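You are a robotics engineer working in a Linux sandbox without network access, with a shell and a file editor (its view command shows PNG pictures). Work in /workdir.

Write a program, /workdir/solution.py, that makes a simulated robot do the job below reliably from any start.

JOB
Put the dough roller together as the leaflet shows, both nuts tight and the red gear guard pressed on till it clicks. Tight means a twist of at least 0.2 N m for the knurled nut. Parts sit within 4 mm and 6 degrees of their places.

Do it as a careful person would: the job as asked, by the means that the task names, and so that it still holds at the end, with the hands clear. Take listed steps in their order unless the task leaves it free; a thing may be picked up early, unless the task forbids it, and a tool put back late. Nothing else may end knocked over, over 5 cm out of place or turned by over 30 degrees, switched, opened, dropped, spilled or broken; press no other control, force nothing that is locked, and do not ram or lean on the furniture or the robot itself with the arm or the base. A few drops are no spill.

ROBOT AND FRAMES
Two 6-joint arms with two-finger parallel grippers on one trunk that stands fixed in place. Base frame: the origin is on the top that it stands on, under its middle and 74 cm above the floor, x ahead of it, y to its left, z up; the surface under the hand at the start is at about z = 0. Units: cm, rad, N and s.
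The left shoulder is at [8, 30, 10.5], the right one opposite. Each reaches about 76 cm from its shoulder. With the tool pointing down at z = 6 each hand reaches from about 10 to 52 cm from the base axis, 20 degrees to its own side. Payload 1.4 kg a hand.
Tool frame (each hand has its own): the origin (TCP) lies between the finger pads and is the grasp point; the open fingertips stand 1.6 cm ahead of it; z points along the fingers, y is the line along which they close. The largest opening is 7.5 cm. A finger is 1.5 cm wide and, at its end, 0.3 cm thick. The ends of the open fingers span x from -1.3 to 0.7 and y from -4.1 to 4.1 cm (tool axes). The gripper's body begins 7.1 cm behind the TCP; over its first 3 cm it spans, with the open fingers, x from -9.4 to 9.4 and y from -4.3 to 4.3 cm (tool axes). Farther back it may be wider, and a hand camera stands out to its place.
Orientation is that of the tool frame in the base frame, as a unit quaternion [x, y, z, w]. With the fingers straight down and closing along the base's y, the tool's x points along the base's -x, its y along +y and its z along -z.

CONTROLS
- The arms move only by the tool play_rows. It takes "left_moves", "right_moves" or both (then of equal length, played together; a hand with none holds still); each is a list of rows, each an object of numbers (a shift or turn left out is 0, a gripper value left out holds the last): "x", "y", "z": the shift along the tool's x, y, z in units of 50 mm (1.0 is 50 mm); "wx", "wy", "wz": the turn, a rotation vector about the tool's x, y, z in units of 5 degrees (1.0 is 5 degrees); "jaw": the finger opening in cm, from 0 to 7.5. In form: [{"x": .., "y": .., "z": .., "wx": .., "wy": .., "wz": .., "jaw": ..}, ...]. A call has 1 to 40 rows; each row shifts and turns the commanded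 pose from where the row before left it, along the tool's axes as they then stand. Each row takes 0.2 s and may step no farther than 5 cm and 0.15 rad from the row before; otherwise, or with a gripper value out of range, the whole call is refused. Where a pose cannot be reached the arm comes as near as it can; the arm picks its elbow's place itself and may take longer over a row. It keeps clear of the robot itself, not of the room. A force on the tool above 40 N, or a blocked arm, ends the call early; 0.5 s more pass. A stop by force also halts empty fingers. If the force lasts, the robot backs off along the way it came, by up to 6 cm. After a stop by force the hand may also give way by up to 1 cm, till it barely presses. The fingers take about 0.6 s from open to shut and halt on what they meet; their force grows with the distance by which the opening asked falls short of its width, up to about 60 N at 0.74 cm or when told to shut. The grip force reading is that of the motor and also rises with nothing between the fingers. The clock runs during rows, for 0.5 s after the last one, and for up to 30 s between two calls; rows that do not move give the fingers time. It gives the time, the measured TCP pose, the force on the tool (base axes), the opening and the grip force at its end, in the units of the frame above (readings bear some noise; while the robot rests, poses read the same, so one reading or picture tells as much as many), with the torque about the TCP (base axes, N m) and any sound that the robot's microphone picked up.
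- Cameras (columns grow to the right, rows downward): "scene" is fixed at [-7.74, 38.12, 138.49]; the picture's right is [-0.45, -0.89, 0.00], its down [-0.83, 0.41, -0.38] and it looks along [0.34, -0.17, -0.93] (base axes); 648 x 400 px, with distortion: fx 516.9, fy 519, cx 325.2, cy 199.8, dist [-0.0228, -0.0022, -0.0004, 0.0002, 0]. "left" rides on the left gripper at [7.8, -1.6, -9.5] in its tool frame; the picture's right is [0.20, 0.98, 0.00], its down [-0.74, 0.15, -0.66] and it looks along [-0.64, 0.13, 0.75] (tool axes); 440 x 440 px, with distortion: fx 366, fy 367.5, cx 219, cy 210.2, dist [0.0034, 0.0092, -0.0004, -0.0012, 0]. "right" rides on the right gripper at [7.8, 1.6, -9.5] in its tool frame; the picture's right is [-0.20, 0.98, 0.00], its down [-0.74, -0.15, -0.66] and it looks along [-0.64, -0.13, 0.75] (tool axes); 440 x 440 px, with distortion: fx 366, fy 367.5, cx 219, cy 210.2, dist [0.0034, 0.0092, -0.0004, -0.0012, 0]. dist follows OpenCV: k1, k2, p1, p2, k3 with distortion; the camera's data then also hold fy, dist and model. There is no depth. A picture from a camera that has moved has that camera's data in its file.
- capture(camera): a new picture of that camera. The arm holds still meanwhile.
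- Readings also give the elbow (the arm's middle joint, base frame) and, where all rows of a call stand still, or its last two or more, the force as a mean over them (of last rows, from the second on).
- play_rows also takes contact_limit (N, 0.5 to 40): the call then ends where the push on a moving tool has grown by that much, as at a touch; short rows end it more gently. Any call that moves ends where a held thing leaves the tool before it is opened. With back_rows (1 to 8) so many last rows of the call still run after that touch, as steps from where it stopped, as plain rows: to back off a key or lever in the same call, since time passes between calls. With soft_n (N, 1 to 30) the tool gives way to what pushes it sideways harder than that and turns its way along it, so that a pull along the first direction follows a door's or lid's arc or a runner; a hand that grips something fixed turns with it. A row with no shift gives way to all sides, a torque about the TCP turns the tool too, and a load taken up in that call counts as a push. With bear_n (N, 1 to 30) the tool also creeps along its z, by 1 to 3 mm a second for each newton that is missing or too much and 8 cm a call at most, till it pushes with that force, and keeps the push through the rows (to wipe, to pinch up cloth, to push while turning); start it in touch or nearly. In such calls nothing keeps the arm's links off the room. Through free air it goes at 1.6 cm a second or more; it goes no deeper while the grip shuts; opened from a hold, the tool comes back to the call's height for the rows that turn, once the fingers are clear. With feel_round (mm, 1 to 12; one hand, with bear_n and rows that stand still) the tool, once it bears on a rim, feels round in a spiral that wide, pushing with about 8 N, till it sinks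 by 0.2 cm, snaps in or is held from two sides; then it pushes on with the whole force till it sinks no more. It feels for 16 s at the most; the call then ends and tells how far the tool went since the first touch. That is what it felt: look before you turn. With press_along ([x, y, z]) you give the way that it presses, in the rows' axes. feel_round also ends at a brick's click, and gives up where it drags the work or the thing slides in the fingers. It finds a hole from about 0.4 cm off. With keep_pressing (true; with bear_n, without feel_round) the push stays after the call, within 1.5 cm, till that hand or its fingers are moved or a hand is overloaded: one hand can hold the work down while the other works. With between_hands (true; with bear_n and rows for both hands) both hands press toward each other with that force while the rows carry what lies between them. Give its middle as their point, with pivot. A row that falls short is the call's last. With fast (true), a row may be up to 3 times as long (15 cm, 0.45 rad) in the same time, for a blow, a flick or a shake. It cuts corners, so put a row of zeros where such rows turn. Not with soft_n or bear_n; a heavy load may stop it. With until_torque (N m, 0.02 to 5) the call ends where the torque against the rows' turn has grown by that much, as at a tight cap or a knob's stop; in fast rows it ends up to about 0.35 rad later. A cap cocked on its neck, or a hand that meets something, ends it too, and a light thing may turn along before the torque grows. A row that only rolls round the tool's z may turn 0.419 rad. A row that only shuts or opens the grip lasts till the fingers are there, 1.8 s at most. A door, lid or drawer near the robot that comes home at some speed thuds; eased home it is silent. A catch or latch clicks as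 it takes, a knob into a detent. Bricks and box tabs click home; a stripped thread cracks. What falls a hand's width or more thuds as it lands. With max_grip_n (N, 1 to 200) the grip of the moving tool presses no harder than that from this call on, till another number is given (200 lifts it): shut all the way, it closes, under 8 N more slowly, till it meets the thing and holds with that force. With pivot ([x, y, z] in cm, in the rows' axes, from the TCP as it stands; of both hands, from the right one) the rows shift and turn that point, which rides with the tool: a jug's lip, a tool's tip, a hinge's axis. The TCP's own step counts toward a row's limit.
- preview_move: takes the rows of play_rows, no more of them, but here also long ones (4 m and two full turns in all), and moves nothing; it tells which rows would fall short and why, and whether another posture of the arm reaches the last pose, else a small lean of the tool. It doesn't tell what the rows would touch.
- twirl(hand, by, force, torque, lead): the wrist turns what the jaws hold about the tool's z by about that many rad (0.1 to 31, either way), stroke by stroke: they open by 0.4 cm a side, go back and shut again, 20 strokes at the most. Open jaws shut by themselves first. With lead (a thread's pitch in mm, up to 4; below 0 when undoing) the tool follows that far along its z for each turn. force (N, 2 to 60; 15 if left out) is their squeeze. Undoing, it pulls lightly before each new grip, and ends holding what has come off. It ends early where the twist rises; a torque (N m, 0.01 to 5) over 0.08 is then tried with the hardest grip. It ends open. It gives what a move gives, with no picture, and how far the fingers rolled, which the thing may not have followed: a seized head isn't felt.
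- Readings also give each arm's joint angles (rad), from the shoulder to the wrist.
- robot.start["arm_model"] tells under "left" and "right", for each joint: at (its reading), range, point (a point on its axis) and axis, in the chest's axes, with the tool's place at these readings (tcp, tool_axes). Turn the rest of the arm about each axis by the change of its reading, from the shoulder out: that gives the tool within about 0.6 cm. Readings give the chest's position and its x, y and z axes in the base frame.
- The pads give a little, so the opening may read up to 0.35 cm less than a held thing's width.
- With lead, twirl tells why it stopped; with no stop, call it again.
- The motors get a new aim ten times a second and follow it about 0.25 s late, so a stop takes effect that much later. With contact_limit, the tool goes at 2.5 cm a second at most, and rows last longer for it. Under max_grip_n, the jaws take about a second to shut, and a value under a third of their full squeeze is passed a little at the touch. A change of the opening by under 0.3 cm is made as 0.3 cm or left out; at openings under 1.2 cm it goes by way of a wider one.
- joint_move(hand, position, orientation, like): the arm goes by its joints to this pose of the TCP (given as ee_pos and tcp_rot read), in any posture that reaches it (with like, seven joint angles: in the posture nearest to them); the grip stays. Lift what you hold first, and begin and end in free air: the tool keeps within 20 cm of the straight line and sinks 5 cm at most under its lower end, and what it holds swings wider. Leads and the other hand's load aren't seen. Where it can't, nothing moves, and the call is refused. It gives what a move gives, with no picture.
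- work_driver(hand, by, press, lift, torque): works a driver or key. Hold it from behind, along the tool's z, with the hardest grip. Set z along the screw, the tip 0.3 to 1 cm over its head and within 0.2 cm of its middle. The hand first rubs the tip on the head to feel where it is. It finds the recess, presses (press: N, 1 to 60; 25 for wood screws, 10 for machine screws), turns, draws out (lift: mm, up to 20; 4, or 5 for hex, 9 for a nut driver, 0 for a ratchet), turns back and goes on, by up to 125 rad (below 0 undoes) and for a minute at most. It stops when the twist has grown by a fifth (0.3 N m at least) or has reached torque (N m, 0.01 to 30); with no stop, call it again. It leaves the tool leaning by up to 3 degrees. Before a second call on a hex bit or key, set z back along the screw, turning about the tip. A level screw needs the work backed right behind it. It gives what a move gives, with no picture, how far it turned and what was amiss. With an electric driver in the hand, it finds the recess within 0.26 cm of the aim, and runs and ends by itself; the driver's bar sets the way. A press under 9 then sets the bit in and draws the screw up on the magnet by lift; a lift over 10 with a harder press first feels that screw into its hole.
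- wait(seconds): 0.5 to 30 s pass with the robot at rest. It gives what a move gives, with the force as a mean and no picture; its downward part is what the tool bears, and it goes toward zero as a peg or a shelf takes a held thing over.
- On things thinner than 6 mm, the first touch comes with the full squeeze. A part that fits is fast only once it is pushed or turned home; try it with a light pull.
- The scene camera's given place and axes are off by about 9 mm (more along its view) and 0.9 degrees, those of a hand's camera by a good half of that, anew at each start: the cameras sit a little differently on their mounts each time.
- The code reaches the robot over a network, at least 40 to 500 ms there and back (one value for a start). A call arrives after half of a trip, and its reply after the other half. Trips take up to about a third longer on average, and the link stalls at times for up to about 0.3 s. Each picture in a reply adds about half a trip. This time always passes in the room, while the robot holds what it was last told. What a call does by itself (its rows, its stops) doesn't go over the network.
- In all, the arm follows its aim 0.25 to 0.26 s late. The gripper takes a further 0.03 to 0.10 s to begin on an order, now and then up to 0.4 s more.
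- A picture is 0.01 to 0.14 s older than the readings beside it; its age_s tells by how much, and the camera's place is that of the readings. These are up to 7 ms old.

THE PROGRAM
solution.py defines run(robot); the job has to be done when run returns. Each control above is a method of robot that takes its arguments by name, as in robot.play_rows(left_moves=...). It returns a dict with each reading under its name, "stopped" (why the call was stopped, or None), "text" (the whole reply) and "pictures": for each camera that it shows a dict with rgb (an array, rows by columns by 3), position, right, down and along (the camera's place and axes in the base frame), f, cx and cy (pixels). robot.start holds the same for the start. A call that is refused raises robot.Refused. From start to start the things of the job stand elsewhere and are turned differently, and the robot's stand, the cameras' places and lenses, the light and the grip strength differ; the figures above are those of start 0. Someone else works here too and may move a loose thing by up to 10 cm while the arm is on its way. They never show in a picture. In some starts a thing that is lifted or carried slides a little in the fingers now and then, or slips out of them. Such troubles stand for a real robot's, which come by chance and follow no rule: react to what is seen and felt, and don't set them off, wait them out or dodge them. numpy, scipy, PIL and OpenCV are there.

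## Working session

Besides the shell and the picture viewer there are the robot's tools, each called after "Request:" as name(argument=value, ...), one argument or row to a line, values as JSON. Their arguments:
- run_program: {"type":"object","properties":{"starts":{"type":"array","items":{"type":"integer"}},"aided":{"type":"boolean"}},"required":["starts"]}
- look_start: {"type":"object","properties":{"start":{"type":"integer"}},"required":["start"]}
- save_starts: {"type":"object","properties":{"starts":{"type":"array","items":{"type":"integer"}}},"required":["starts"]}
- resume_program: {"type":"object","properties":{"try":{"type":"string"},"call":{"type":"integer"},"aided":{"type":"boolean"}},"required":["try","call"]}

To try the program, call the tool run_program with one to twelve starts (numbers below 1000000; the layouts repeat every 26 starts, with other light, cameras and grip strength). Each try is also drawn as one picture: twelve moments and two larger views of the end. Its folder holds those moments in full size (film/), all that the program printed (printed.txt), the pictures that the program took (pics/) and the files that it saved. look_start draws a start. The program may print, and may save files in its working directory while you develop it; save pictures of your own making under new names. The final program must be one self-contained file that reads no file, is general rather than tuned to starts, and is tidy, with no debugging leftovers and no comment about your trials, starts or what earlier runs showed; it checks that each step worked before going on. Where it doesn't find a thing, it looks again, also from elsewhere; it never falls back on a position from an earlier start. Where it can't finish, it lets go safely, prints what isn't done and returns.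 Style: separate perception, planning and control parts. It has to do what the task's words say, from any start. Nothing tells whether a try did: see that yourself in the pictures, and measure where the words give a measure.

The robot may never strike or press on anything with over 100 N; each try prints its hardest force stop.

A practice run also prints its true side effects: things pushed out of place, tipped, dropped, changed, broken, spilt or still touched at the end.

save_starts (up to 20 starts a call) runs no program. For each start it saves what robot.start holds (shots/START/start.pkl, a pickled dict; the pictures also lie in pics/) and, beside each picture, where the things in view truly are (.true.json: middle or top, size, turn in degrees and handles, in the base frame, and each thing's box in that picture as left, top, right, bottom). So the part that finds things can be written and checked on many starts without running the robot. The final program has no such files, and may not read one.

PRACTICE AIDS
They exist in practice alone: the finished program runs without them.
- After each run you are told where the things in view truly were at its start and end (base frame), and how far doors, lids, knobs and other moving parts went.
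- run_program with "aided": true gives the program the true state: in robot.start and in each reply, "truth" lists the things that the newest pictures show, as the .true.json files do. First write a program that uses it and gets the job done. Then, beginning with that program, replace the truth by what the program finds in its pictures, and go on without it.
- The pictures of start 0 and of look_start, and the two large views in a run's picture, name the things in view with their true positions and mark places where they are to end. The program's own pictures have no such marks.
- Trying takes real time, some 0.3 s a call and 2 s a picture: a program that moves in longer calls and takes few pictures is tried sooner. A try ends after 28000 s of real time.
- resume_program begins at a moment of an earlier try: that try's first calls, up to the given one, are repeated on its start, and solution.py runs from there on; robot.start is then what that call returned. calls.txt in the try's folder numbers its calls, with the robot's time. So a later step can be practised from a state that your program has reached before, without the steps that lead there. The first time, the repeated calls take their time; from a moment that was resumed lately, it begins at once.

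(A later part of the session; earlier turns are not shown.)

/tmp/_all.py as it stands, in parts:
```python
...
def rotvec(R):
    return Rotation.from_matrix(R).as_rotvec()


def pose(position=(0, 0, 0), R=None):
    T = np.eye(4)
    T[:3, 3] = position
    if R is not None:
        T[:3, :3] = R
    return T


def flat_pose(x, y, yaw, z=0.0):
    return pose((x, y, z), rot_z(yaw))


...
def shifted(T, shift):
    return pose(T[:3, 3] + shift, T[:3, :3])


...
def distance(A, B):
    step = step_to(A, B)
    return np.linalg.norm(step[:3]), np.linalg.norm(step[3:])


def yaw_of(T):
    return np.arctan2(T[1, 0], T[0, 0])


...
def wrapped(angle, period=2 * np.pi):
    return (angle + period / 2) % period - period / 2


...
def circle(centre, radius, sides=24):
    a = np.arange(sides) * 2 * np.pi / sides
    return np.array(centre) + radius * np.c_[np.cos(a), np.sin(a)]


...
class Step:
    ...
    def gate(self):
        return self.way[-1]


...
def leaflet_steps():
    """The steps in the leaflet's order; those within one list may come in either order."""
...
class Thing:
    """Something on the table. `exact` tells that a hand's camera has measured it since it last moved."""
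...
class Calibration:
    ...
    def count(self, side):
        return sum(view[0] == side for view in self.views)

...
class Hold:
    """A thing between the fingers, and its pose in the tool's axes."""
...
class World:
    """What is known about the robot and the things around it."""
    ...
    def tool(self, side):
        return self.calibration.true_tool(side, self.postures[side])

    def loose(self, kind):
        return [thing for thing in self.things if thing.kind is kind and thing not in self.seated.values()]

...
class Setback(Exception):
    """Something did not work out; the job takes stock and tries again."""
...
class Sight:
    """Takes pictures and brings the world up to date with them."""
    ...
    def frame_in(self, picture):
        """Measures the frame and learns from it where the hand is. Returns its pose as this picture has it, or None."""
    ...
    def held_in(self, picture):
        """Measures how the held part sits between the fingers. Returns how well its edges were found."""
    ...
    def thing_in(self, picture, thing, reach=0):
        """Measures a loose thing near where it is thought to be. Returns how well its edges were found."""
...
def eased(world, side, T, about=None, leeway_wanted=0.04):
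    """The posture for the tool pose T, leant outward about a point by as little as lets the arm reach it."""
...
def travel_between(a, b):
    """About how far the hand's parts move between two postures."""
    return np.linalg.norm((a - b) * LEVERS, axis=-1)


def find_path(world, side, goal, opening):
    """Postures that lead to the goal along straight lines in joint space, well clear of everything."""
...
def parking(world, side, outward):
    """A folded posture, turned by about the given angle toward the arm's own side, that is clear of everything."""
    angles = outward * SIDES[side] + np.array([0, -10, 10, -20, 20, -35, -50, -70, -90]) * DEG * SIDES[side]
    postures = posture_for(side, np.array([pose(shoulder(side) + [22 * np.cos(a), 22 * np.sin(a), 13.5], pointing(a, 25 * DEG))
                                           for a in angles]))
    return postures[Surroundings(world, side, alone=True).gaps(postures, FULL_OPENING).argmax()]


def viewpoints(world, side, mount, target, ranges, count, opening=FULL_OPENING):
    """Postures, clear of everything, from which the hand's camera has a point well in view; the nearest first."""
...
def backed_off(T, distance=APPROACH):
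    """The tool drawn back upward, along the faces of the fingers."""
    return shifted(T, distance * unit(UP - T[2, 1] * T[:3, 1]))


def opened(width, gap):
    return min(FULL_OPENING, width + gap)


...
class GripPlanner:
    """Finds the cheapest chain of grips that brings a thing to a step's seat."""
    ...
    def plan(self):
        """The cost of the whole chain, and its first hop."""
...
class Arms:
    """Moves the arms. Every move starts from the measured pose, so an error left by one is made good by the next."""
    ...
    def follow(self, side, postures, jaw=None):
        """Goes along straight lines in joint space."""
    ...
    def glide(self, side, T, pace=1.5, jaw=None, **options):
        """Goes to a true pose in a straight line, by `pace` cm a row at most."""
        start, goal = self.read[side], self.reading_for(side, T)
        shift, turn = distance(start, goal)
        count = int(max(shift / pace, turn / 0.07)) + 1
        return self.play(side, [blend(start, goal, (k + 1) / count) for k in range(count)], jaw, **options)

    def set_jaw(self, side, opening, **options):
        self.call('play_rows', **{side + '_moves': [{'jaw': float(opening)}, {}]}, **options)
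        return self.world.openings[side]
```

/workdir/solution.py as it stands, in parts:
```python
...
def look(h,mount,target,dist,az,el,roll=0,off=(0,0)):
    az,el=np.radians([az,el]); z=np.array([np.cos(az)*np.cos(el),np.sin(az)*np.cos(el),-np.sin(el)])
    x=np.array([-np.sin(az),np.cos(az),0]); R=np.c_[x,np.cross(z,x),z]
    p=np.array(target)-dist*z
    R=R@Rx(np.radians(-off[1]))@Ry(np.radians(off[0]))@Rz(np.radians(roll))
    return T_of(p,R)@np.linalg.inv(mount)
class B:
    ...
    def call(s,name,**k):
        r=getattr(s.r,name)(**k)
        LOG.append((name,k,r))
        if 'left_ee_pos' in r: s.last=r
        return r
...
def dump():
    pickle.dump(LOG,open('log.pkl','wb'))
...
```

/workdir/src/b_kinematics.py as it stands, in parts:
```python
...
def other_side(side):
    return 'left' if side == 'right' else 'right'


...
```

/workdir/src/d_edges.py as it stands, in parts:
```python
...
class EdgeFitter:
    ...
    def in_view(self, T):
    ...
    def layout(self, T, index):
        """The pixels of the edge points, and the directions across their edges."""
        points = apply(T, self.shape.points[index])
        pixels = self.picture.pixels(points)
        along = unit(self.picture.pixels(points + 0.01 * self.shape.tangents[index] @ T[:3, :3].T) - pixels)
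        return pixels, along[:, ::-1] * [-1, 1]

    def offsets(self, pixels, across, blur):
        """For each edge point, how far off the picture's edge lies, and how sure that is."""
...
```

```bash
cd /workdir; cat > src/k_job.py <<'E'


# ======================================================================================
# The job
# ======================================================================================

class Job:
    def __init__(self, robot):
        self.world = World()
        self.arms = Arms(robot, self.world)
        self.sight = Sight(robot, self.world, self.arms)

    def travel(self, side, goal, jaw=None):
        if goal is None:
            raise Setback('the %s arm does not reach' % side)
        for _ in range(3):
            path = find_path(self.world, side, goal, max(self.world.openings[side], jaw or 0))
            stopped = self.arms.follow(side, path, jaw)
            if stopped:
                raise Setback('the %s arm was stopped: %s' % (side, stopped))
            if travel_between(self.world.postures[side], goal) < 1.5:
                return
        raise Setback('the %s arm fell short' % side)

    def travel_to(self, side, T, jaw=None):
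        self.travel(side, eased(self.world, side, T), jaw)

    def park(self, side, outward=55 * DEG):
        goal = parking(self.world, side, outward)
        if travel_between(self.world.postures[side], goal) > 3:
            self.travel(side, goal)

    def calibrate(self, side):
        """Looks at the frame from a few places, to learn how the arm's readings are off."""
        world, used = self.world, []
        for _ in range(7):
            if world.calibration.count(side) >= 3:
                return
            for ranges in ((22, 32), (30, 50), (45, 75)):
                postures = viewpoints(world, side, self.sight.mounts[side], world.frame.middle, ranges, 8)
                postures = [q for q in postures if all(travel_between(q, other) > 14 for other in used)]
                if postures:
                    used.append(postures[0])
                    self.travel(side, postures[0])
                    self.sight.frame_in(self.sight.look(side))
                    break

    def take_over(self, side):
        self.park(other_side(side))
        self.calibrate(side)

    def pick(self, thing, hop):
        world, side, grip = self.world, hop.side, hop.grip
        thing.pose = hop.start
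        opening = opened(grip.width, EASY_GAP)
        for height, reach in ((7, 40), (APPROACH, 0)):
            self.travel_to(side, backed_off(thing.pose @ grip.pose, height), opening)
            if self.sight.thing_in(self.sight.look(side), thing, reach) < 0.4:
                raise Setback('the %s is not where it was' % thing.kind.name)
        T = thing.pose @ grip.pose
        self.arms.glide(side, backed_off(T, APPROACH - 0.3))
        self.arms.glide(side, T, contact_limit=8)
        if abs(self.arms.set_jaw(side, 0) - grip.width + 0.1) > 0.35:
            raise Setback('missed the %s' % thing.kind.name)
        world.holds[side] = Hold(thing, inv(world.tool(side)) @ thing.pose, grip.width)
        world.holds[side].pose[1, 3] = inv(grip.pose)[1, 3]
        self.arms.glide(side, shifted(world.tool(side), UP * (APPROACH - 0.3)))
        self.sight.held_in(self.sight.look(side))

    def let_go(self, side, retreat):
        hold = self.world.holds[side]
        self.arms.set_jaw(side, opened(hold.width, TIGHT_GAP))
        self.world.holds[side] = None
        self.arms.glide(side, backed_off(self.world.tool(side), retreat))

    def put_down(self, hop):
        world, side = self.world, hop.side
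        T = hop.goal @ inv(world.holds[side].pose)
        self.travel_to(side, shifted(T, UP * APPROACH))
        self.sight.held_in(self.sight.look(side))
        T = hop.goal @ inv(world.holds[side].pose)
        self.arms.glide(side, shifted(T, UP * 0.8))
        self.arms.glide(side, shifted(T, UP * -0.4), 0.25, contact_limit=4)
        self.let_go(side, APPROACH)

    def misplacement(self, side, place):
        """Looks at the held part and the frame. Returns the part's pose in the frame's axes and the tool's pose that puts it at `place`."""
        picture = self.sight.look(side)
        self.sight.held_in(picture)
        frame, hold = self.sight.frame_in(picture), self.world.holds[side]
        frame = self.world.frame.pose if frame is None else frame
        return inv(frame) @ hold.thing.pose, frame @ place @ inv(hold.pose)

    def line_up(self, side, place, tolerance=0.04):
        for _ in range(5):
            now, T = self.misplacement(side, place)
            if np.linalg.norm((now - place)[:2, 3]) < tolerance and distance(now, place)[1] < 0.8 * DEG:
                break
            self.arms.glide(side, T)
        return T
E
cat > exp/aid.py <<'E'


# ---------------- dev only ----------------
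import pickle, time, traceback
np.set_printoptions(precision=2, suppress=True, linewidth=220)
NAMES={'short bearing':SHORT_BEARING,'tall bearing':TALL_BEARING,'bearing cap':CAP,'plain roll':PLAIN_ROLL,'handwheel roll':WHEEL_ROLL,'feed plate':PLATE,'knurled nut':NUT,'gear guard':GUARD,'roller frame':FRAME,'roll rest':ROLL_REST,'plate rest':PLATE_REST,'rolling pin':ROLLING_PIN}
def thing_of(t):
    k=NAMES[t['name']]; T=flat_pose(*t['centre'][:2],t['yaw']*DEG,t['centre'][2])
    off={FRAME:(-1.25,0,-6.9),PLAIN_ROLL:(-.85,0,0),WHEEL_ROLL:(1.4,0,0)}.get(k,(0,0,-t['size'][2]/2))
    return Thing(k,T@pose(off))
class Spy:
    def __init__(s,robot): s.r=robot; s.start=robot.start; s.Refused=robot.Refused; s.n=0; s.log=[('start',{},robot.start)]; s.truth=robot.start.get('truth'); s.loud=False
    def __getattr__(s,name):
        def f(**k):
            s.n+=1; r=getattr(s.r,name)(**k); s.log.append((name,k,r))
            if r.get('truth') and r.get('pictures'): s.truth=r['truth']
            extra={a:v for a,v in r.items() if not a.startswith(('left_','right_','chest','truth','pict','text','time','stopped','taken')) and 'allow' not in a}
            if name!='capture' and (r['stopped'] or extra or s.loud or name!='play_rows' or len(k)>1):
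                h='left' if 'left_moves' in k or k.get('hand')=='left' else 'right'
                print(f'  #{s.n} {name}',{a:v for a,v in k.items() if 'moves' not in a},'STOP:'+str(r['stopped'])[:150] if r['stopped'] else '',r[h+'_ee_pos'],'F',r[h+'_contact_force'],'M',r[h+'_wrist_torque'],'o',r[h+'_opening'],extra or '')
            return r
        return f
def brief(T): return np.r_[T[:3,3],np.degrees(rotvec(T[:3,:3]))]
def spy_on(cls,name,show):
    old=getattr(cls,name)
    def new(self,*a,**k):
        out=old(self,*a,**k); show(self,out,*a); return out
    setattr(cls,name,new)
DRAWN=[]
def overlay(pic,items):
    im=cv2.resize((255*(pic.rgb[...,::-1]/255.)**0.8).astype(np.uint8),None,fx=2,fy=2,interpolation=cv2.INTER_CUBIC)
    for f,T in items:
        i=f.in_view(T)
        if not len(i): continue
        uv,n=f.layout(T,i); d,w=f.offsets(uv,n,1.0)
        for (u,v),ww in zip((uv+.5)*2-.5,w): cv2.circle(im,(int(u*16),int(v*16)),12,(0,255,0) if ww>.4 else (0,0,255),-1,cv2.LINE_AA,4)
    return im
def aided_survey(job):
    spy=job.sight.robot; th=list(spy.start['truth'])
    for t in spy.capture(camera='scene')['truth']:
        if not any(u['name']==t['name'] and u['centre']==t['centre'] for u in th): th.append(t)
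    w=job.world; w.things=[thing_of(t) for t in th if t['name'] in NAMES]; w.frame=w.loose(FRAME)[0]; job.true_frame=w.frame.pose.copy()
    w.table=np.array([(x,y) for x in range(14,56,2) for y in range(-56,57,2)],float)
def aided_refresh(job):
    w=job.world; G=w.frame.pose@inv(job.true_frame); seen=[thing_of(t) for t in job.sight.robot.capture(camera='scene')['truth'] if t['name'] in NAMES]
    for t in seen:
        if t.kind is FRAME or t.pose[2,3]>4.0 and t.kind not in (PLAIN_ROLL,WHEEL_ROLL): continue
        L=w.loose(t.kind)
        if L:
            o=min(L,key=lambda o:np.linalg.norm(o.pose[:2,3]-(G@t.pose)[:2,3]))
            if np.linalg.norm(o.pose[:2,3]-(G@t.pose)[:2,3])<12: o.pose=G@t.pose
def true_in_frame(job,kind):
    T=job.sight.robot.truth; F=[thing_of(t).pose for t in T if t['name']=='roller frame']; F=F[0] if F else job.true_frame
    return [(np.round((inv(F)@np.r_[t['centre'],1])[:3],1).tolist(),round(wrapped(t['yaw']*DEG-yaw_of(F))/DEG),t['tilt']) for t in T if NAMES.get(t['name']) is kind and np.linalg.norm(t['centre'][:2]-F[:2,3])<14]
spy_on(Sight,'held_in',lambda s,out,p: print(f'  #{s.robot.n} held {out:.2f}',brief(s.world.holds[p.side].pose)))
spy_on(Sight,'thing_in',lambda s,out,p,t,*a: print(f'  #{s.robot.n} thing {t.kind.name} {out:.2f}',brief(t.pose)))
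def show_mis(job,out,side,place):
    print(f'  #{job.sight.robot.n} off',np.r_[out[0][:3,3]-place[:3,3],np.degrees(rotvec(out[0][:3,:3]@place[:3,:3].T))],'frame',brief(job.world.frame.pose)[[0,1,5]])
spy_on(Job,'misplacement',show_mis)
E
cat > exp/e8.py <<'E'
def run(robot):
    spy=Spy(robot); job=Job(spy); w=job.world; A=job.arms
    try:
        aided_survey(job)
        for group in leaflet_steps()[:5]:
            for st in group:
                for attempt in range(6):
                  try:
                    job.park('left'); job.park('right'); aided_refresh(job)
                    c,hop,th=min(((*GripPlanner(w,th,st).plan(),th) for th in w.loose(st.kind)),key=lambda x:x[0])
                    side=hop.side; print('==',st.kind.name,side,round(c,1),hop.final,brief(hop.grip.pose),'#',spy.n)
                    if w.calibration.count(side)<3: job.take_over(side); aided_refresh(job); continue
                    job.pick(th,hop)
                    if not hop.final: job.put_down(hop); continue
                    seat=inv(w.frame.pose)@hop.goal
                    job.travel_to(side,w.frame.pose@shifted(seat,st.way[0]+UP*0.3)@inv(w.holds[side].pose))
                    for shift in st.way: T=job.line_up(side,shifted(seat,shift))
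                    T=shifted(T,-st.gate)
                    A.glide(side,shifted(T,UP*(st.gate[2]-1.2)),0.3,contact_limit=6); job.misplacement(side,seat)
                    A.glide(side,shifted(T,UP*-0.3),0.4,contact_limit=8); now,T=job.misplacement(side,seat)
                    if now[2,3]-seat[2,3]>0.25:
                        A.call('play_rows',**{side+'_moves':[{}]*3},bear_n=8,feel_round=3,press_along=list(map(float,-w.tool(side)[2,:3]))); now,T=job.misplacement(side,seat)
                        A.glide(side,shifted(T,UP*-0.3),0.4,contact_limit=10); now,T=job.misplacement(side,seat)
                    w.seated[st]=th; job.let_go(side,max(APPROACH,st.gate[2])); job.sight.look(side); print('  TRUE',true_in_frame(job,st.kind))
                    break
                  except Setback as e:
                    print('setback',e)
                    if w.holds[side]: raise
        job.park('left'); job.park('right')
    finally:
        pickle.dump(spy.log,open('log.pkl','wb'))
E
cat src/*.py exp/aid.py exp/e8.py > solution.py; python -c "import solution"
```

```text
(no output)
```

Request:
run_program(
  starts=[1,13,16],
  aided=true,
)

```text
start 1: the program crashed; ended at 427 s after 259 calls; force stops 0; side effects: none; picture: runs/012_start1/film.png
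truly, at the start (base frame, cm): roller frame middle [35.3, 24.1, 6.9], turned -148.0 degrees; short bearing middle [34.5, -21.0, 1.2], turned -126.0 degrees; tall bearing middle [17.6, 3.5, 2.1], turned 130.0 degrees; bearing cap middle [21.5, -14.3, 0.6], turned -113.0 degrees; short bearing middle [16.0, 26.2, 1.2], turned 20.0 degrees; tall bearing middle [37.4, 1.7, 2.1], turned 155.0 degrees; bearing cap middle [56.5, 22.8, 0.6], turned 153.0 degrees; plain roll middle [44.3, 49.0, 4.6], turned -64.0 degrees; handwheel roll middle [51.4, 55.0, 4.6], turned -64.0 degrees; feed plate middle [49.5, -0.3, 2.1], turned -62.0 degrees; feed plate middle [62.5, 3.9, 1.8], turned -3.0 degrees; knurled nut middle [30.8, 43.5, 0.9], turned -49.0 degrees; knurled nut middle [13.1, 44.3, 0.9], turned -159.0 degrees; gear guard middle [20.8, 52.5, 6.0], turned -166.0 degrees; roll rest middle [48.0, 52.0, 2.4], turned -64.0 degrees; rolling pin middle [66.6, -33.0, 2.8], turned 0.0 degrees
truly, at the end (base frame, cm): roller frame middle [35.3, 24.1, 6.9], turned -148.0 degrees; tall bearing middle [42.3, 28.6, 9.0], turned -148.0 degrees; bearing cap middle [27.9, -3.9, 0.6], turned 63.0 degrees; tall bearing middle [30.2, 21.0, 9.0], turned 32.0 degrees; bearing cap middle [56.5, 22.8, 0.6], turned 153.0 degrees; plain roll middle [35.5, 24.1, 6.1], turned -148.0 degrees; handwheel roll middle [37.4, 25.6, 10.3], turned -148.0 degrees; feed plate middle [49.5, -0.3, 2.1], turned -62.0 degrees; feed plate middle [62.5, 3.9, 1.8], turned -3.0 degrees; knurled nut middle [30.8, 43.5, 0.9], turned -49.0 degrees; knurled nut middle [13.1, 44.3, 0.9], turned -159.0 degrees; gear guard middle [20.8, 52.5, 6.0], turned -166.0 degrees; plate rest middle [53.2, 1.7, 0.6], turned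 -62.0 degrees
rame [  36.45   25.34 -147.21]
  #238 held 0.52 [   0.1     0.      0.47 -179.79   -0.1     0.29]
  #238 off [-0.08  0.01 -0.09  0.04  0.21 -0.18] frame [  36.46   25.34 -147.22]
  #240 held 0.51 [   0.1     0.      0.48 -179.79   -0.08    0.14]
  #240 off [-0.03  0.01 -0.09  0.17  0.04 -0.23] frame [  36.47   25.34 -147.23]
  #241 play_rows {'contact_limit': 6}  [36.08, 24.87, 12.3] F [1.3, 0.6, -4.3] M [-0.04, 0.1, 0.05] o 3.95 
  #242 held 0.47 [  -0.01    0.05    0.63 -179.79   -0.47   -1.48]
  #242 off [ 0.1  -0.26  1.56 -0.23  0.12 -0.16] frame [  36.47   25.34 -147.22]
  #243 play_rows {'contact_limit': 8}  [36.32, 24.83, 10.78] F [-0.9, -0.1, -4.5] M [-0.09, 0.08, 0.0] o 3.95 
  #244 held 0.58 [   0.1     0.      0.48 -179.79   -0.14    0.16]
  #244 off [ 0.08 -0.07  0.18  0.24  0.03  0.01] frame [  36.47   25.34 -147.21]
  TRUE [([-1.3, -0.2, 10.3], 0, 6)]
== cap left 0.6 True [   0.     -2.66    1.92 -122.05  122.05   10.68] # 249
  #251 thing cap 0.75 [  22.41  -14.36    0.76    1.9    -0.22 -111.71]
  #253 thing cap 0.65 [  22.28  -14.35    0.91   -0.51   -1.21 -111.87]
  #255 play_rows {'contact_limit': 8}  [18.55, -14.04, 2.91] F [-0.7, -2.0, 1.1] M [0.09, 0.01, 0.04] o 3.65 
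  #258 held 0.67 [  -2.31    0.05    2.67  121.44 -121.96  -10.73]
  #259 play_rows {} STOP:stopped in row 7 (left hand): the held thing left the tool; the commanded pose is now the measured one [30.67, -4.13, 9.63] F [-0.6, -0.5, 0.1] M [-0.02, 0.0, 0.03] o 0.0 
setback the left arm was stopped: stopped in row 7 (left hand): the held thing left the tool; the commanded pose is now the measured one
Traceback (most recent call last):
  File "solution.py", line 1537, in run
    job.travel_to(side,w.frame.pose@shifted(seat,st.way[0]+UP*0.3)@inv(w.holds[side].pose))
    ~~~~~~~~~~~~~^^^^^^^^^^^^^^^^^^^^^^^^^^^^^^^^^^^^^^^^^^^^^^^^^^^^^^^^^^^^^^^^^^^^^^^^^^
  File "solution.py", line 1388, in travel_to
    self.travel(side, eased(self.world, side, T), jaw)
    ~~~~~~~~~~~^^^^^^^^^^^^^^^^^^^^^^^^^^^^^^^^^^^^^^^
  File "solution.py", line 1382, in travel
    raise Setback('the %s arm was stopped: %s' % (side, stopped))
<run_path>.Setback: the left arm was stopped: stopped in row 7 (left hand): the held thing left the tool; the commanded pose is now the measured one

start 13: the program crashed; ended at 235 s after 136 calls; force stops 0; side effects: none; picture: runs/012_start13/film.png
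truly, at the start (base frame, cm): roller frame middle [33.6, 33.8, 6.9], turned -90.0 degrees; short bearing middle [50.5, 36.9, 1.2], turned 30.0 degrees; bearing cap middle [9.3, 11.9, 0.6], turned -41.0 degrees; short bearing middle [17.1, 36.2, 1.2], turned -150.0 degrees; tall bearing middle [29.5, 7.3, 2.1], turned 95.0 degrees; bearing cap middle [27.4, -14.0, 0.6], turned 38.0 degrees; plain roll middle [37.1, 65.9, 4.6], turned -96.0 degrees; handwheel roll middle [46.3, 67.1, 4.6], turned -96.0 degrees; feed plate middle [43.4, 1.9, 0.9], turned -71.0 degrees; feed plate middle [55.9, 24.9, 0.9], turned 36.0 degrees; knurled nut middle [13.0, 51.6, 0.9], turned 141.0 degrees; knurled nut middle [53.5, 43.6, 0.9], turned 76.0 degrees; gear guard middle [24.6, 58.2, 6.0], turned -1.0 degrees; plate rest middle [52.7, 9.1, 0.6], turned -101.0 degrees; rolling pin middle [66.6, -23.0, 2.8], turned 0.0 degrees; leaflet middle [76.4, 33.6, 13.3], turned -87.0 degrees
truly, at the end (base frame, cm): roller frame middle [33.6, 33.8, 6.9], turned -90.0 degrees; short bearing middle [33.7, 42.2, 5.7], turned 90.0 degrees; tall bearing middle [28.9, 17.7, 2.1], turned 69.0 degrees; bearing cap middle [9.3, 11.9, 0.6], turned -41.0 degrees; short bearing middle [33.7, 27.9, 5.7], turned -90.0 degrees; tall bearing middle [33.6, 42.0, 9.0], turned 90.0 degrees; bearing cap middle [27.4, -14.0, 0.6], turned 38.0 degrees; plain roll middle [33.7, 33.9, 6.1], turned -90.0 degrees; handwheel roll middle [46.3, 67.1, 4.6], turned -96.0 degrees; feed plate middle [43.4, 1.9, 0.9], turned -71.0 degrees; feed plate middle [55.9, 24.9, 0.9], turned 36.0 degrees; knurled nut middle [13.0, 51.6, 0.9], turned 141.0 degrees; knurled nut middle [53.5, 43.6, 0.9], turned 76.0 degrees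; gear guard middle [24.6, 58.2, 6.0], turned -1.0 degrees; roll rest middle [41.8, 66.4, 2.4], turned -96.0 degrees
e [ 32.96  35.23 -90.04]
  #120 held 0.67 [   0.83    0.01    3.83  120.06 -119.63  -14.68]
  #120 off [-0.11 -0.05 -0.06  0.17  0.11  0.29] frame [ 32.97  35.23 -90.06]
  #122 held 0.67 [   0.82    0.01    3.84  120.1  -119.77  -14.59]
  #122 off [ 0.05 -0.05  0.05  0.16 -0.05 -0.  ] frame [ 32.98  35.22 -90.07]
  #124 play_rows {'contact_limit': 6} STOP:stopped in row 5 (left hand): the force on the tool changed by as much as was asked; the commanded pose now lies on the row's line, as far along as th [33.58, 42.15, 15.13] F [-0.4, 0.8, -1.4] M [0.03, -0.03, 0.01] o 2.32 
  #125 held 0.67 [   0.83    0.01    3.83  120.05 -119.73  -14.69]
  #125 off [ 0.09  0.07  4.21  0.28  0.09 -0.2 ] frame [ 32.98  35.21 -90.08]
  #126 play_rows {'contact_limit': 8} STOP:stopped in row 3 (left hand): the force on the tool changed by as much as was asked; the commanded pose now lies on the row's line, as far along as th [33.47, 42.02, 15.08] F [-2.2, 0.2, 2.0] M [0.02, 0.07, -0.01] o 2.32 
  #127 held 0.66 [   0.83    0.01    3.83  120.01 -119.74  -14.53]
  #127 off [ 0.17 -0.1   4.17  0.16  0.16 -0.15] frame [ 32.99  35.2  -90.09]
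  #128 play_rows {'bear_n': 8, 'feel_round': 3, 'press_along': [0.23919859342059313, -0.005072208158644852, 0.9709574169910877]} STOP:stopped in row 3 (left hand): it sank and bears again, or is held from two sides; the commanded pose is now the measured one [33.64, 42.21, 10.88] F [2.4, 1.3, 1.2] M [0.0, 0.05, -0.08] o 2.32 {'the left tool went since the first touch': [0.22, 0.14, -4.25]}
  #129 held 0.40 [   1.39    0.05    3.3   118.43 -118.69  -15.67]
  #129 off [-0.07 -0.5   0.33 -1.54  1.58  0.32] frame [ 33.    35.2  -90.08]
  #130 play_rows {'contact_limit': 10}  [33.64, 42.34, 10.8] F [0.3, 0.6, 4.3] M [-0.02, 0.19, 0.03] o 2.32 
  #131 held 0.40 [   2.04    0.06    2.68  117.07 -116.79  -18.24]
  #131 off [-0.06 -1.37  0.78 -3.68  0.92  0.11] frame [ 33.    35.2  -90.08]
  TRUE [([-7.0, 0.0, 9.0], -180, 0)]
Traceback (most recent call last):
  File "solution.py", line 1531, in run
    c,hop,th=min(((*GripPlanner(w,th,st).plan(),th) for th in w.loose(st.kind)),key=lambda x:x[0])
             ~~~^^^^^^^^^^^^^^^^^^^^^^^^^^^^^^^^^^^^^^^^^^^^^^^^^^^^^^^^^^^^^^^^^^^^^^^^^^^^^^^^^^
ValueError: min() iterable argument is empty

start 16: the program crashed; ended at 115 s after 60 calls; force stops 0; side effects: roller low0 is still touched; picture: runs/012_start16/film.png
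truly, at the start (base frame, cm): roller frame middle [28.7, 10.2, 6.9], turned -87.0 degrees; short bearing middle [49.4, 8.3, 1.2], turned -24.0 degrees; tall bearing middle [6.5, -11.1, 2.1], turned -12.0 degrees; bearing cap middle [11.6, 11.7, 0.6], turned 55.0 degrees; short bearing middle [14.6, 1.8, 1.2], turned 48.0 degrees; tall bearing middle [18.5, -22.2, 2.1], turned 42.0 degrees; bearing cap middle [29.2, -27.8, 0.6], turned 126.0 degrees; plain roll middle [38.4, 33.4, 4.6], turned -77.0 degrees; handwheel roll middle [46.7, 37.6, 4.6], turned -77.0 degrees; feed plate middle [28.3, -17.5, 0.9], turned -93.0 degrees; feed plate middle [46.6, -10.6, 2.1], turned 61.0 degrees; knurled nut middle [16.0, 37.6, 0.9], turned 175.0 degrees; knurled nut middle [30.1, 54.7, 0.9], turned 12.0 degrees; gear guard middle [23.1, 34.9, 6.0], turned 96.0 degrees; plate rest middle [48.3, -12.2, 0.6], turned -100.0 degrees; roll rest middle [42.7, 35.5, 2.4], turned -77.0 degrees
truly, at the end (base frame, cm): roller frame middle [28.7, 10.2, 6.9], turned -87.0 degrees; short bearing middle [49.7, 8.3, 1.4], turned -23.0 degrees; tall bearing middle [6.5, -11.1, 2.1], turned -12.0 degrees; bearing cap middle [11.6, 11.7, 0.6], turned 55.0 degrees; short bearing middle [28.3, 18.5, 5.7], turned 93.0 degrees; tall bearing middle [18.5, -22.2, 2.1], turned 42.0 degrees; bearing cap middle [29.2, -27.8, 0.6], turned 126.0 degrees; plain roll middle [38.4, 33.4, 4.6], turned -77.0 degrees; handwheel roll middle [46.7, 37.6, 4.6], turned -77.0 degrees; feed plate middle [28.3, -17.5, 0.9], turned -93.0 degrees; feed plate middle [46.6, -10.6, 2.1], turned 61.0 degrees; knurled nut middle [16.0, 37.6, 0.9], turned 175.0 degrees; knurled nut middle [30.1, 54.7, 0.9], turned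 12.0 degrees; gear guard middle [23.1, 34.9, 6.0], turned 96.0 degrees; plate rest middle [48.3, -12.2, 0.6], turned -100.0 degrees; leaflet middle [69.6, 0.0, 13.3], turned -84.0 degrees
]
  #26 off [-0.01  0.08 -0.14  0.36  0.19 -0.1 ] frame [ 29.15  11.68 -87.03]
  #28 held 0.69 [   0.16    0.03    1.92  126.36 -127.1    -1.44]
  #28 off [-0.02  0.13 -0.13  0.13 -0.07  0.05] frame [ 29.17  11.7  -86.95]
  #30 held 0.68 [   0.16    0.03    1.92  126.4  -127.14   -1.34]
  #30 off [-0.02  0.13 -0.05  0.22 -0.07  0.04] frame [ 29.18  11.7  -86.92]
  #32 held 0.69 [   0.16    0.03    1.92  126.32 -127.08   -1.54]
  #32 off [-0.07  0.03  0.02 -0.17  0.04  0.03] frame [ 29.17  11.7  -86.88]
  #34 play_rows {'contact_limit': 6}  [28.4, 18.45, 12.42] F [1.0, -0.4, -0.2] M [0.03, 0.02, 0.01] o 2.37 
  #35 held 0.65 [   0.18    0.04    1.89  126.06 -127.08   -1.27]
  #35 off [-0.04  0.04  6.08  0.02  0.22  0.25] frame [ 29.17  11.7  -86.87]
  #36 play_rows {'contact_limit': 8}  [28.42, 18.44, 6.27] F [0.6, 0.0, 2.9] M [0.01, 0.0, -0.03] o 2.37 
  #37 held 0.26 [   0.18    0.04    1.89  126.06 -127.08   -1.27]
  #37 off [-0.01  0.11 -0.05  0.84 -0.09  0.18] frame [ 29.17  11.69 -86.84]
  TRUE [([-7.1, 0.0, 5.7], -180, 0)]
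== short bearing right 4.0 True [  0.     1.91   2.64 110.4  110.4  -29.58] # 42
== short bearing right 4.0 True [  0.     1.91   2.64 110.4  110.4  -29.58] # 51
  #54 thing short bearing 0.73 [ 50.68   9.31   0.23  -1.42  -1.42 156.95]
  #57 thing short bearing 0.71 [ 50.74   9.38   0.29  -0.94  -0.95 156.87]
  #59 play_rows {'contact_limit': 8} STOP:stopped in row 2 (right hand): the force on the tool changed by as much as was asked; the commanded pose now lies on the row's line, as far along as t [49.71, 6.65, 3.48] F [-4.5, -3.2, -2.0] M [0.01, -0.02, -0.01] o 4.2 
setback the right arm does not reach
Traceback (most recent call last):
  File "solution.py", line 1534, in run
    job.pick(th,hop)
    ~~~~~~~~^^^^^^^^
  File "solution.py", line 1429, in pick
    self.arms.glide(side, shifted(world.tool(side), UP * (APPROACH - 0.3)))
    ~~~~~~~~~~~~~~~^^^^^^^^^^^^^^^^^^^^^^^^^^^^^^^^^^^^^^^^^^^^^^^^^^^^^^^^
  File "solution.py", line 1355, in glide
    start, goal = self.read[side], self.reading_for(side, T)
                                   ~~~~~~~~~~~~~~~~^^^^^^^^^
  File "solution.py", line 1350, in reading_for
    raise Setback('the %s arm does not reach' % side)
<run_path>.Setback: the right arm does not reach
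```

```bash
cd /workdir; grep -v held runs/012_start1/printed.txt | cut -c1-210 | sed 's/the force on the tool changed.*as far along as t//' | head -135
```

```text
== short bearing right 3.3 False [   0.      0.13    1.86  127.28 -127.28    0.  ] # 4
== short bearing left 2.5 True [   0.      1.88    2.57  116.4  -116.4    20.53] # 13
== short bearing right 3.3 False [   0.      0.13    1.86  127.28 -127.28    0.  ] # 22
  #24 thing short bearing 0.65 [  34.7   -20.91   -0.32   -0.84   -1.72 -124.2 ]
  #26 thing short bearing 0.69 [  34.72  -20.94   -0.36   -1.1    -0.75 -124.29]
  #28 play_rows {'contact_limit': 8}  [34.55, -21.35, 1.59] F [0.5, 0.1, 3.1] M [-0.01, 0.05, -0.02] o 4.2 
  #35 play_rows {'contact_limit': 4} STOP:stopped in row 3 (right hand):  [30.32, 5.51, 2.1
== short bearing left 0.2 True [   0.     -0.16    1.94 -122.05  122.05   10.68] # 39
  #41 thing short bearing 0.58 [  30.45    5.53    0.15    0.46   -1.43 -117.71]
  #43 thing short bearing 0.60 [  30.39    5.55    0.24    0.11   -2.21 -117.65]
  #45 play_rows {'contact_limit': 8}  [29.78, 4.7, 2.26] F [0.1, -0.2, 1.1] M [0.04, 0.04, -0.02] o 4.2 
  #50 off [-0.06  0.08  0.64  0.1  -0.12 -0.65] frame [  36.61   25.31 -147.32]
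  #52 off [ 0.03 -0.14 -0.36 -0.5  -0.47  0.16] frame [  36.59   25.31 -147.3 ]
  #54 off [-0.12  0.01 -0.12 -0.26 -0.06  0.3 ] frame [  36.58   25.32 -147.31]
  #56 off [ 0.01 -0.07  0.24  0.19  0.41  0.35] frame [  36.57   25.32 -147.3 ]
  #58 off [-0.03 -0.04  0.15  0.16  0.34  0.13] frame [  36.55   25.32 -147.3 ]
  #60 play_rows {'contact_limit': 6} STOP:stopped in row 5 (left hand): h [42.4, 28.42, 13.
  #61 off [ 0.16 -0.05  6.69  0.17 -0.02 -0.01] frame [  36.55   25.31 -147.3 ]
  #62 play_rows {'contact_limit': 8} STOP:stopped in row 3 (left hand): h [42.3, 28.45, 13.
  #63 off [ 0.27 -0.03  6.57  0.42 -0.62 -0.17] frame [  36.55   25.31 -147.3 ]
  #64 play_rows {'bear_n': 8, 'feel_round': 3, 'press_along': [0.2085217049936582, 0.01614662129189339, 0.9778844436677545]}  [42.19, 28.51, 12.96] F [-0.5, 0.5, 7.2] M [0.18, -0.04, 0.04] o 2.35 {'the left too
  #65 off [ 0.13 -0.06  6.6   1.52  5.47 -1.55] frame [  36.53   25.3  -147.27]
  #66 play_rows {'contact_limit': 10} STOP:stopped in row 7 (left hand): h [42.34, 28.59, 1
  #67 off [ 0.01 -0.21  6.64 -2.    5.47 -0.27] frame [  36.52   25.3  -147.27]
  TRUE [([-7.2, -0.1, 5.7], -180, 0)]
== short bearing right 6.7 False [  0.     1.91   2.64 110.4  110.4  -29.58] # 72
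  #75 thing short bearing 0.67 [  15.92   26.98    0.29   -0.06    1.58 -159.41]
  #77 thing short bearing 0.67 [  16.01   26.95    0.45   -0.41    1.94 -159.54]
  #79 play_rows {'contact_limit': 8} STOP:stopped in row 1 (right hand):  [17.43, 24.32, 5.
setback missed the short bearing
== short bearing right 6.7 False [  0.     1.91   2.64 110.4  110.4  -29.58] # 83
  #86 thing short bearing 0.69 [  15.9    26.99    0.37   -0.06    1.64 -159.24]
  #88 thing short bearing 0.69 [  15.99   26.94    0.35   -0.43    1.84 -159.43]
  #90 play_rows {'contact_limit': 8} STOP:stopped in row 2 (right hand):  [17.46, 24.41, 4.
  #97 play_rows {'contact_limit': 4} STOP:stopped in row 5 (right hand):  [21.52, 11.78, 3.
== short bearing left 0.0 True [   0.      0.13    1.86  127.28 -127.28    0.  ] # 101
  #103 thing short bearing 0.57 [ 22.08  13.85   0.     0.81   0.02 -42.49]
  #105 thing short bearing 0.60 [ 22.04  13.82   0.09   0.71  -0.15 -42.54]
  #107 play_rows {'contact_limit': 8}  [21.54, 13.15, 1.97] F [-0.4, -0.8, 1.0] M [0.07, 0.04, -0.02] o 4.15 
  #112 off [0.28 0.05 0.67 0.3  0.5  0.02] frame [  36.49   25.3  -147.23]
  #114 off [-0.09  0.08 -0.02  0.08  0.11  0.11] frame [  36.48   25.3  -147.2 ]
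  #116 off [-0.09 -0.01 -0.09 -0.95  0.02  0.08] frame [  36.47   25.3  -147.18]
  #118 off [-0.01 -0.02 -0.18  0.42 -0.2   0.16] frame [  36.46   25.3  -147.16]
  #119 play_rows {'contact_limit': 6}  [30.43, 20.67, 12.31] F [-1.3, 1.0, -1.0] M [0.02, 0.06, 0.01] o 2.35 
  #120 off [-0.05  0.03  6.13  0.87  0.06  0.01] frame [  36.44   25.3  -147.14]
  #121 play_rows {'contact_limit': 8}  [30.38, 20.64, 6.12] F [-0.2, 0.0, 3.2] M [-0.11, -0.01, 0.02] o 2.35 
  #122 off [-0.05  0.02  0.08  1.17  0.5  -0.15] frame [  36.43   25.3  -147.12]
  TRUE [([-7.2, -0.1, 5.7], -180, 0), ([7.1, -0.1, 5.7], 0, 0)]
== plain roll left 0.4 True [  0.16   0.     0.72 179.32   0.   -15.69] # 127
  #129 thing plain roll 0.65 [ 43.51  51.02   4.51   0.5    0.81 -63.32]
  #131 thing plain roll 0.65 [ 43.48  51.04   4.58   0.49   0.81 -63.38]
  #133 play_rows {'contact_limit': 8}  [43.98, 50.58, 5.71] F [-0.6, -0.5, 0.6] M [0.01, 0.03, 0.01] o 5.75 
  #138 off [ 0.4  -0.66 -0.33 -2.44 -0.92  0.21] frame [  36.44   25.31 -147.15]
  #140 off [ 0.1  -0.06 -0.14 -0.55 -0.06 -0.24] frame [  36.44   25.32 -147.17]
  #142 off [ 0.02 -0.02 -0.08  0.09 -0.03 -0.18] frame [  36.45   25.33 -147.18]
  #143 off [ 0.04 -0.02  3.21  0.08  0.   -0.16] frame [  36.45   25.34 -147.2 ]
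  #145 off [-0.06  0.    0.27  0.56  0.53  0.01] frame [  36.46   25.34 -147.2 ]
  #147 off [-0.09  0.06 -0.08  0.01 -0.09  0.23] frame [  36.46   25.35 -147.22]
  #149 off [-0.03  0.01 -0.08  0.18 -0.05  0.05] frame [  36.47   25.35 -147.23]
  #150 play_rows {'contact_limit': 6}  [36.32, 24.86, 9.31] F [0.5, -0.8, -2.7] M [0.04, 0.0, -0.05] o 3.95 
  #151 off [0.06 0.06 2.14 0.18 0.01 0.03] frame [  36.47   25.35 -147.23]
  #152 play_rows {'contact_limit': 8}  [36.39, 24.84, 7.22] F [-5.1, 1.0, -2.2] M [0.03, -0.04, -0.03] o 3.95 
  #153 off [-0.02  0.11  0.1   0.27 -0.51 -0.06] frame [  36.48   25.35 -147.23]
  TRUE [([1.1, 0.1, 6.1], 0, 11)]
== tall bearing left 0.4 True [   0.     -0.16    3.42 -122.05  122.05   10.68] # 158
  #160 thing tall bearing 0.60 [ 17.54   3.49   0.32   0.27   1.74 130.06]
  #162 thing tall bearing 0.63 [ 17.58   3.55   0.4    0.35   2.36 130.03]
  #164 play_rows {'contact_limit': 8}  [16.91, 2.77, 4.0] F [-1.8, 1.6, 0.3] M [0.05, -0.02, 0.06] o 4.22 
  #169 off [ 0.15  0.33  0.55  0.35 -0.32 -0.88] frame [  36.48   25.34 -147.24]
  #171 off [ 0.08 -0.06 -0.3  -0.48 -0.49 -0.01] frame [  36.47   25.35 -147.24]
  #173 off [-0.12 -0.07 -0.06 -0.21 -0.02 -0.02] frame [  36.48   25.34 -147.24]
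  #175 off [-0.12 -0.04 -0.09 -0.2   0.07  0.09] frame [  36.48   25.34 -147.24]
  #177 off [-0.11 -0.05 -0.07 -0.2   0.02  0.27] frame [  36.48   25.34 -147.25]
  #179 play_rows {'contact_limit': 6} STOP:stopped in row 5 (left hand): h [42.33, 28.39, 1
  #180 off [ 0.23 -0.21  4.4   0.34  0.13  0.  ] frame [  36.48   25.34 -147.25]
  #181 play_rows {'contact_limit': 8} STOP:stopped in row 4 (left hand): h [42.28, 28.5, 14
  #182 off [ 0.28 -0.18  4.33  0.37  0.53  0.31] frame [  36.48   25.34 -147.26]
  #184 off [-0.08 -0.02  0.1   0.53  1.8   0.21] frame [  36.48   25.34 -147.26]
  #185 play_rows {'contact_limit': 10}  [42.66, 28.42, 10.37] F [-2.9, -0.4, 2.2] M [-0.01, 0.0, 0.01] o 2.35 
  #186 off [-0.08  0.02  0.03  0.54  0.83  0.39] frame [  36.47   25.34 -147.26]
  TRUE [([-7.2, -0.1, 9.0], 1, 0)]
== tall bearing left 0.2 True [   0.      0.13    3.34  127.28 -127.28    0.  ] # 191
  #193 thing tall bearing 0.66 [ 37.88   2.31   0.23  -0.42   0.27 -24.09]
  #195 thing tall bearing 0.62 [ 37.88   2.43   0.29  -0.11   0.05 -24.15]
  #197 play_rows {'contact_limit': 8}  [37.35, 1.3, 4.15] F [-0.2, -0.6, 1.1] M [-0.01, 0.01, -0.04] o 4.25 
  #202 off [ 0.2  -0.04  0.96  0.97  1.36  0.41] frame [  36.47   25.34 -147.24]
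  #204 off [ 0.1  -0.06 -0.25 -0.57 -0.45 -0.04] frame [  36.47   25.34 -147.24]
  #206 off [-0.    0.09 -0.08 -0.17 -0.19 -0.08] frame [  36.46   25.34 -147.22]
  #208 off [-0.02  0.08 -0.03 -0.09 -0.09 -0.03] frame [  36.46   25.34 -147.22]
  #210 off [-0.13  0.01  0.   -0.03 -0.    0.09] frame [  36.45   25.34 -147.21]
  #212 play_rows {'contact_limit': 6}  [30.4, 20.68, 13.85] F [1.5, -0.4, 0.4] M [-0.02, 0.0, 0.0] o 2.33 
  #213 off [ 0.02  0.06  3.57  0.64 -0.23 -0.11] frame [  36.45   25.34 -147.2 ]
  #214 play_rows {'contact_limit': 8}  [30.33, 20.63, 10.31] F [0.7, 0.5, -0.3] M [-0.04, 0.01, -0.01] o 2.33 
  #215 off [ 0.05 -0.12  0.14 -0.77  0.38  0.21] frame [  36.44   25.34 -147.2 ]
  TRUE [([-7.2, -0.1, 9.0], 1, 0), ([7.2, -0.1, 9.0], -180, 0)]
== handwheel roll left 0.6 True [ -0.13   0.     0.64 180.     0.     0.  ] # 220
  #222 thing handwheel roll 0.68 [ 51.77  54.61   4.8   14.04  -7.24 -62.02]
  #224 thing handwheel roll 0.62 [ 51.74  54.53   4.77  14.13  -7.09 -62.04]
  #226 play_rows {'contact_limit': 8}  [51.9, 54.02, 5.32] F [5.5, 2.1, 0.3] M [-0.01, 0.07, 0.01] o 5.83 
  #232 off [-0.1   0.23 -0.05 -0.41  0.78 -0.08] frame [  36.44   25.34 -147.2 ]
  #234 off [-0.01  0.12  0.1   0.   -0.45  0.41] frame [  36.44   25.34 -147.2 ]
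  #236 off [-0.09  0.01 -0.1   0.07  0.25 -0.22] frame [  36.45   25.34 -147.21]
  #238 off [-0.08  0.01 -0.09  0.04  0.21 -0.18] frame [  36.46   25.34 -147.22]
  #240 off [-0.03  0.01 -0.09  0.17  0.04 -0.23] frame [  36.47   25.34 -147.23]
  #241 play_rows {'contact_limit': 6}  [36.08, 24.87, 12.3] F [1.3, 0.6, -4.3] M [-0.04, 0.1, 0.05] o 3.95 
  #242 off [ 0.1  -0.26  1.56 -0.23  0.12 -0.16] frame [  36.47   25.34 -147.22]
  #243 play_rows {'contact_limit': 8}  [36.32, 24.83, 10.78] F [-0.9, -0.1, -4.5] M [-0.09, 0.08, 0.0] o 3.95 
  #244 off [ 0.08 -0.07  0.18  0.24  0.03  0.01] frame [  36.47   25.34 -147.21]
  TRUE [([-1.3, -0.2, 10.3], 0, 6)]
== cap left 0.6 True [   0.     -2.66    1.92 -122.05  122.05   10.68] # 249
  #251 thing cap 0.75 [  22.41  -14.36    0.76    1.9    -0.22 -111.71]
  #253 thing cap 0.65 [  22.28  -14.35    0.91   -0.51   -1.21 -111.87]
  #255 play_rows {'contact_limit': 8}  [18.55, -14.04, 2.91] F [-0.7, -2.0, 1.1] M [0.09, 0.01, 0.04] o 3.65 
Traceback (most recent call last):
  File "solution.py", line 1537, in run
    job.travel_to(side,w.frame.pose@shifted(seat,st.way[0]+UP*0.3)@inv(w.holds[side].pose))
    ~~~~~~~~~~~~~^^^^^^^^^^^^^^^^^^^^^^^^^^^^^^^^^^^^^^^^^^^^^^^^^^^^^^^^^^^^^^^^^^^^^^^^^^
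  File "solution.py", line 1388, in travel_to
    self.travel(side, eased(self.world, side, T), jaw)
    ~~~~~~~~~~~^^^^^^^^^^^^^^^^^^^^^^^^^^^^^^^^^^^^^^^
  File "solution.py", line 1382, in travel
    raise Setback('the %s arm was stopped: %s' % (side, stopped))
```

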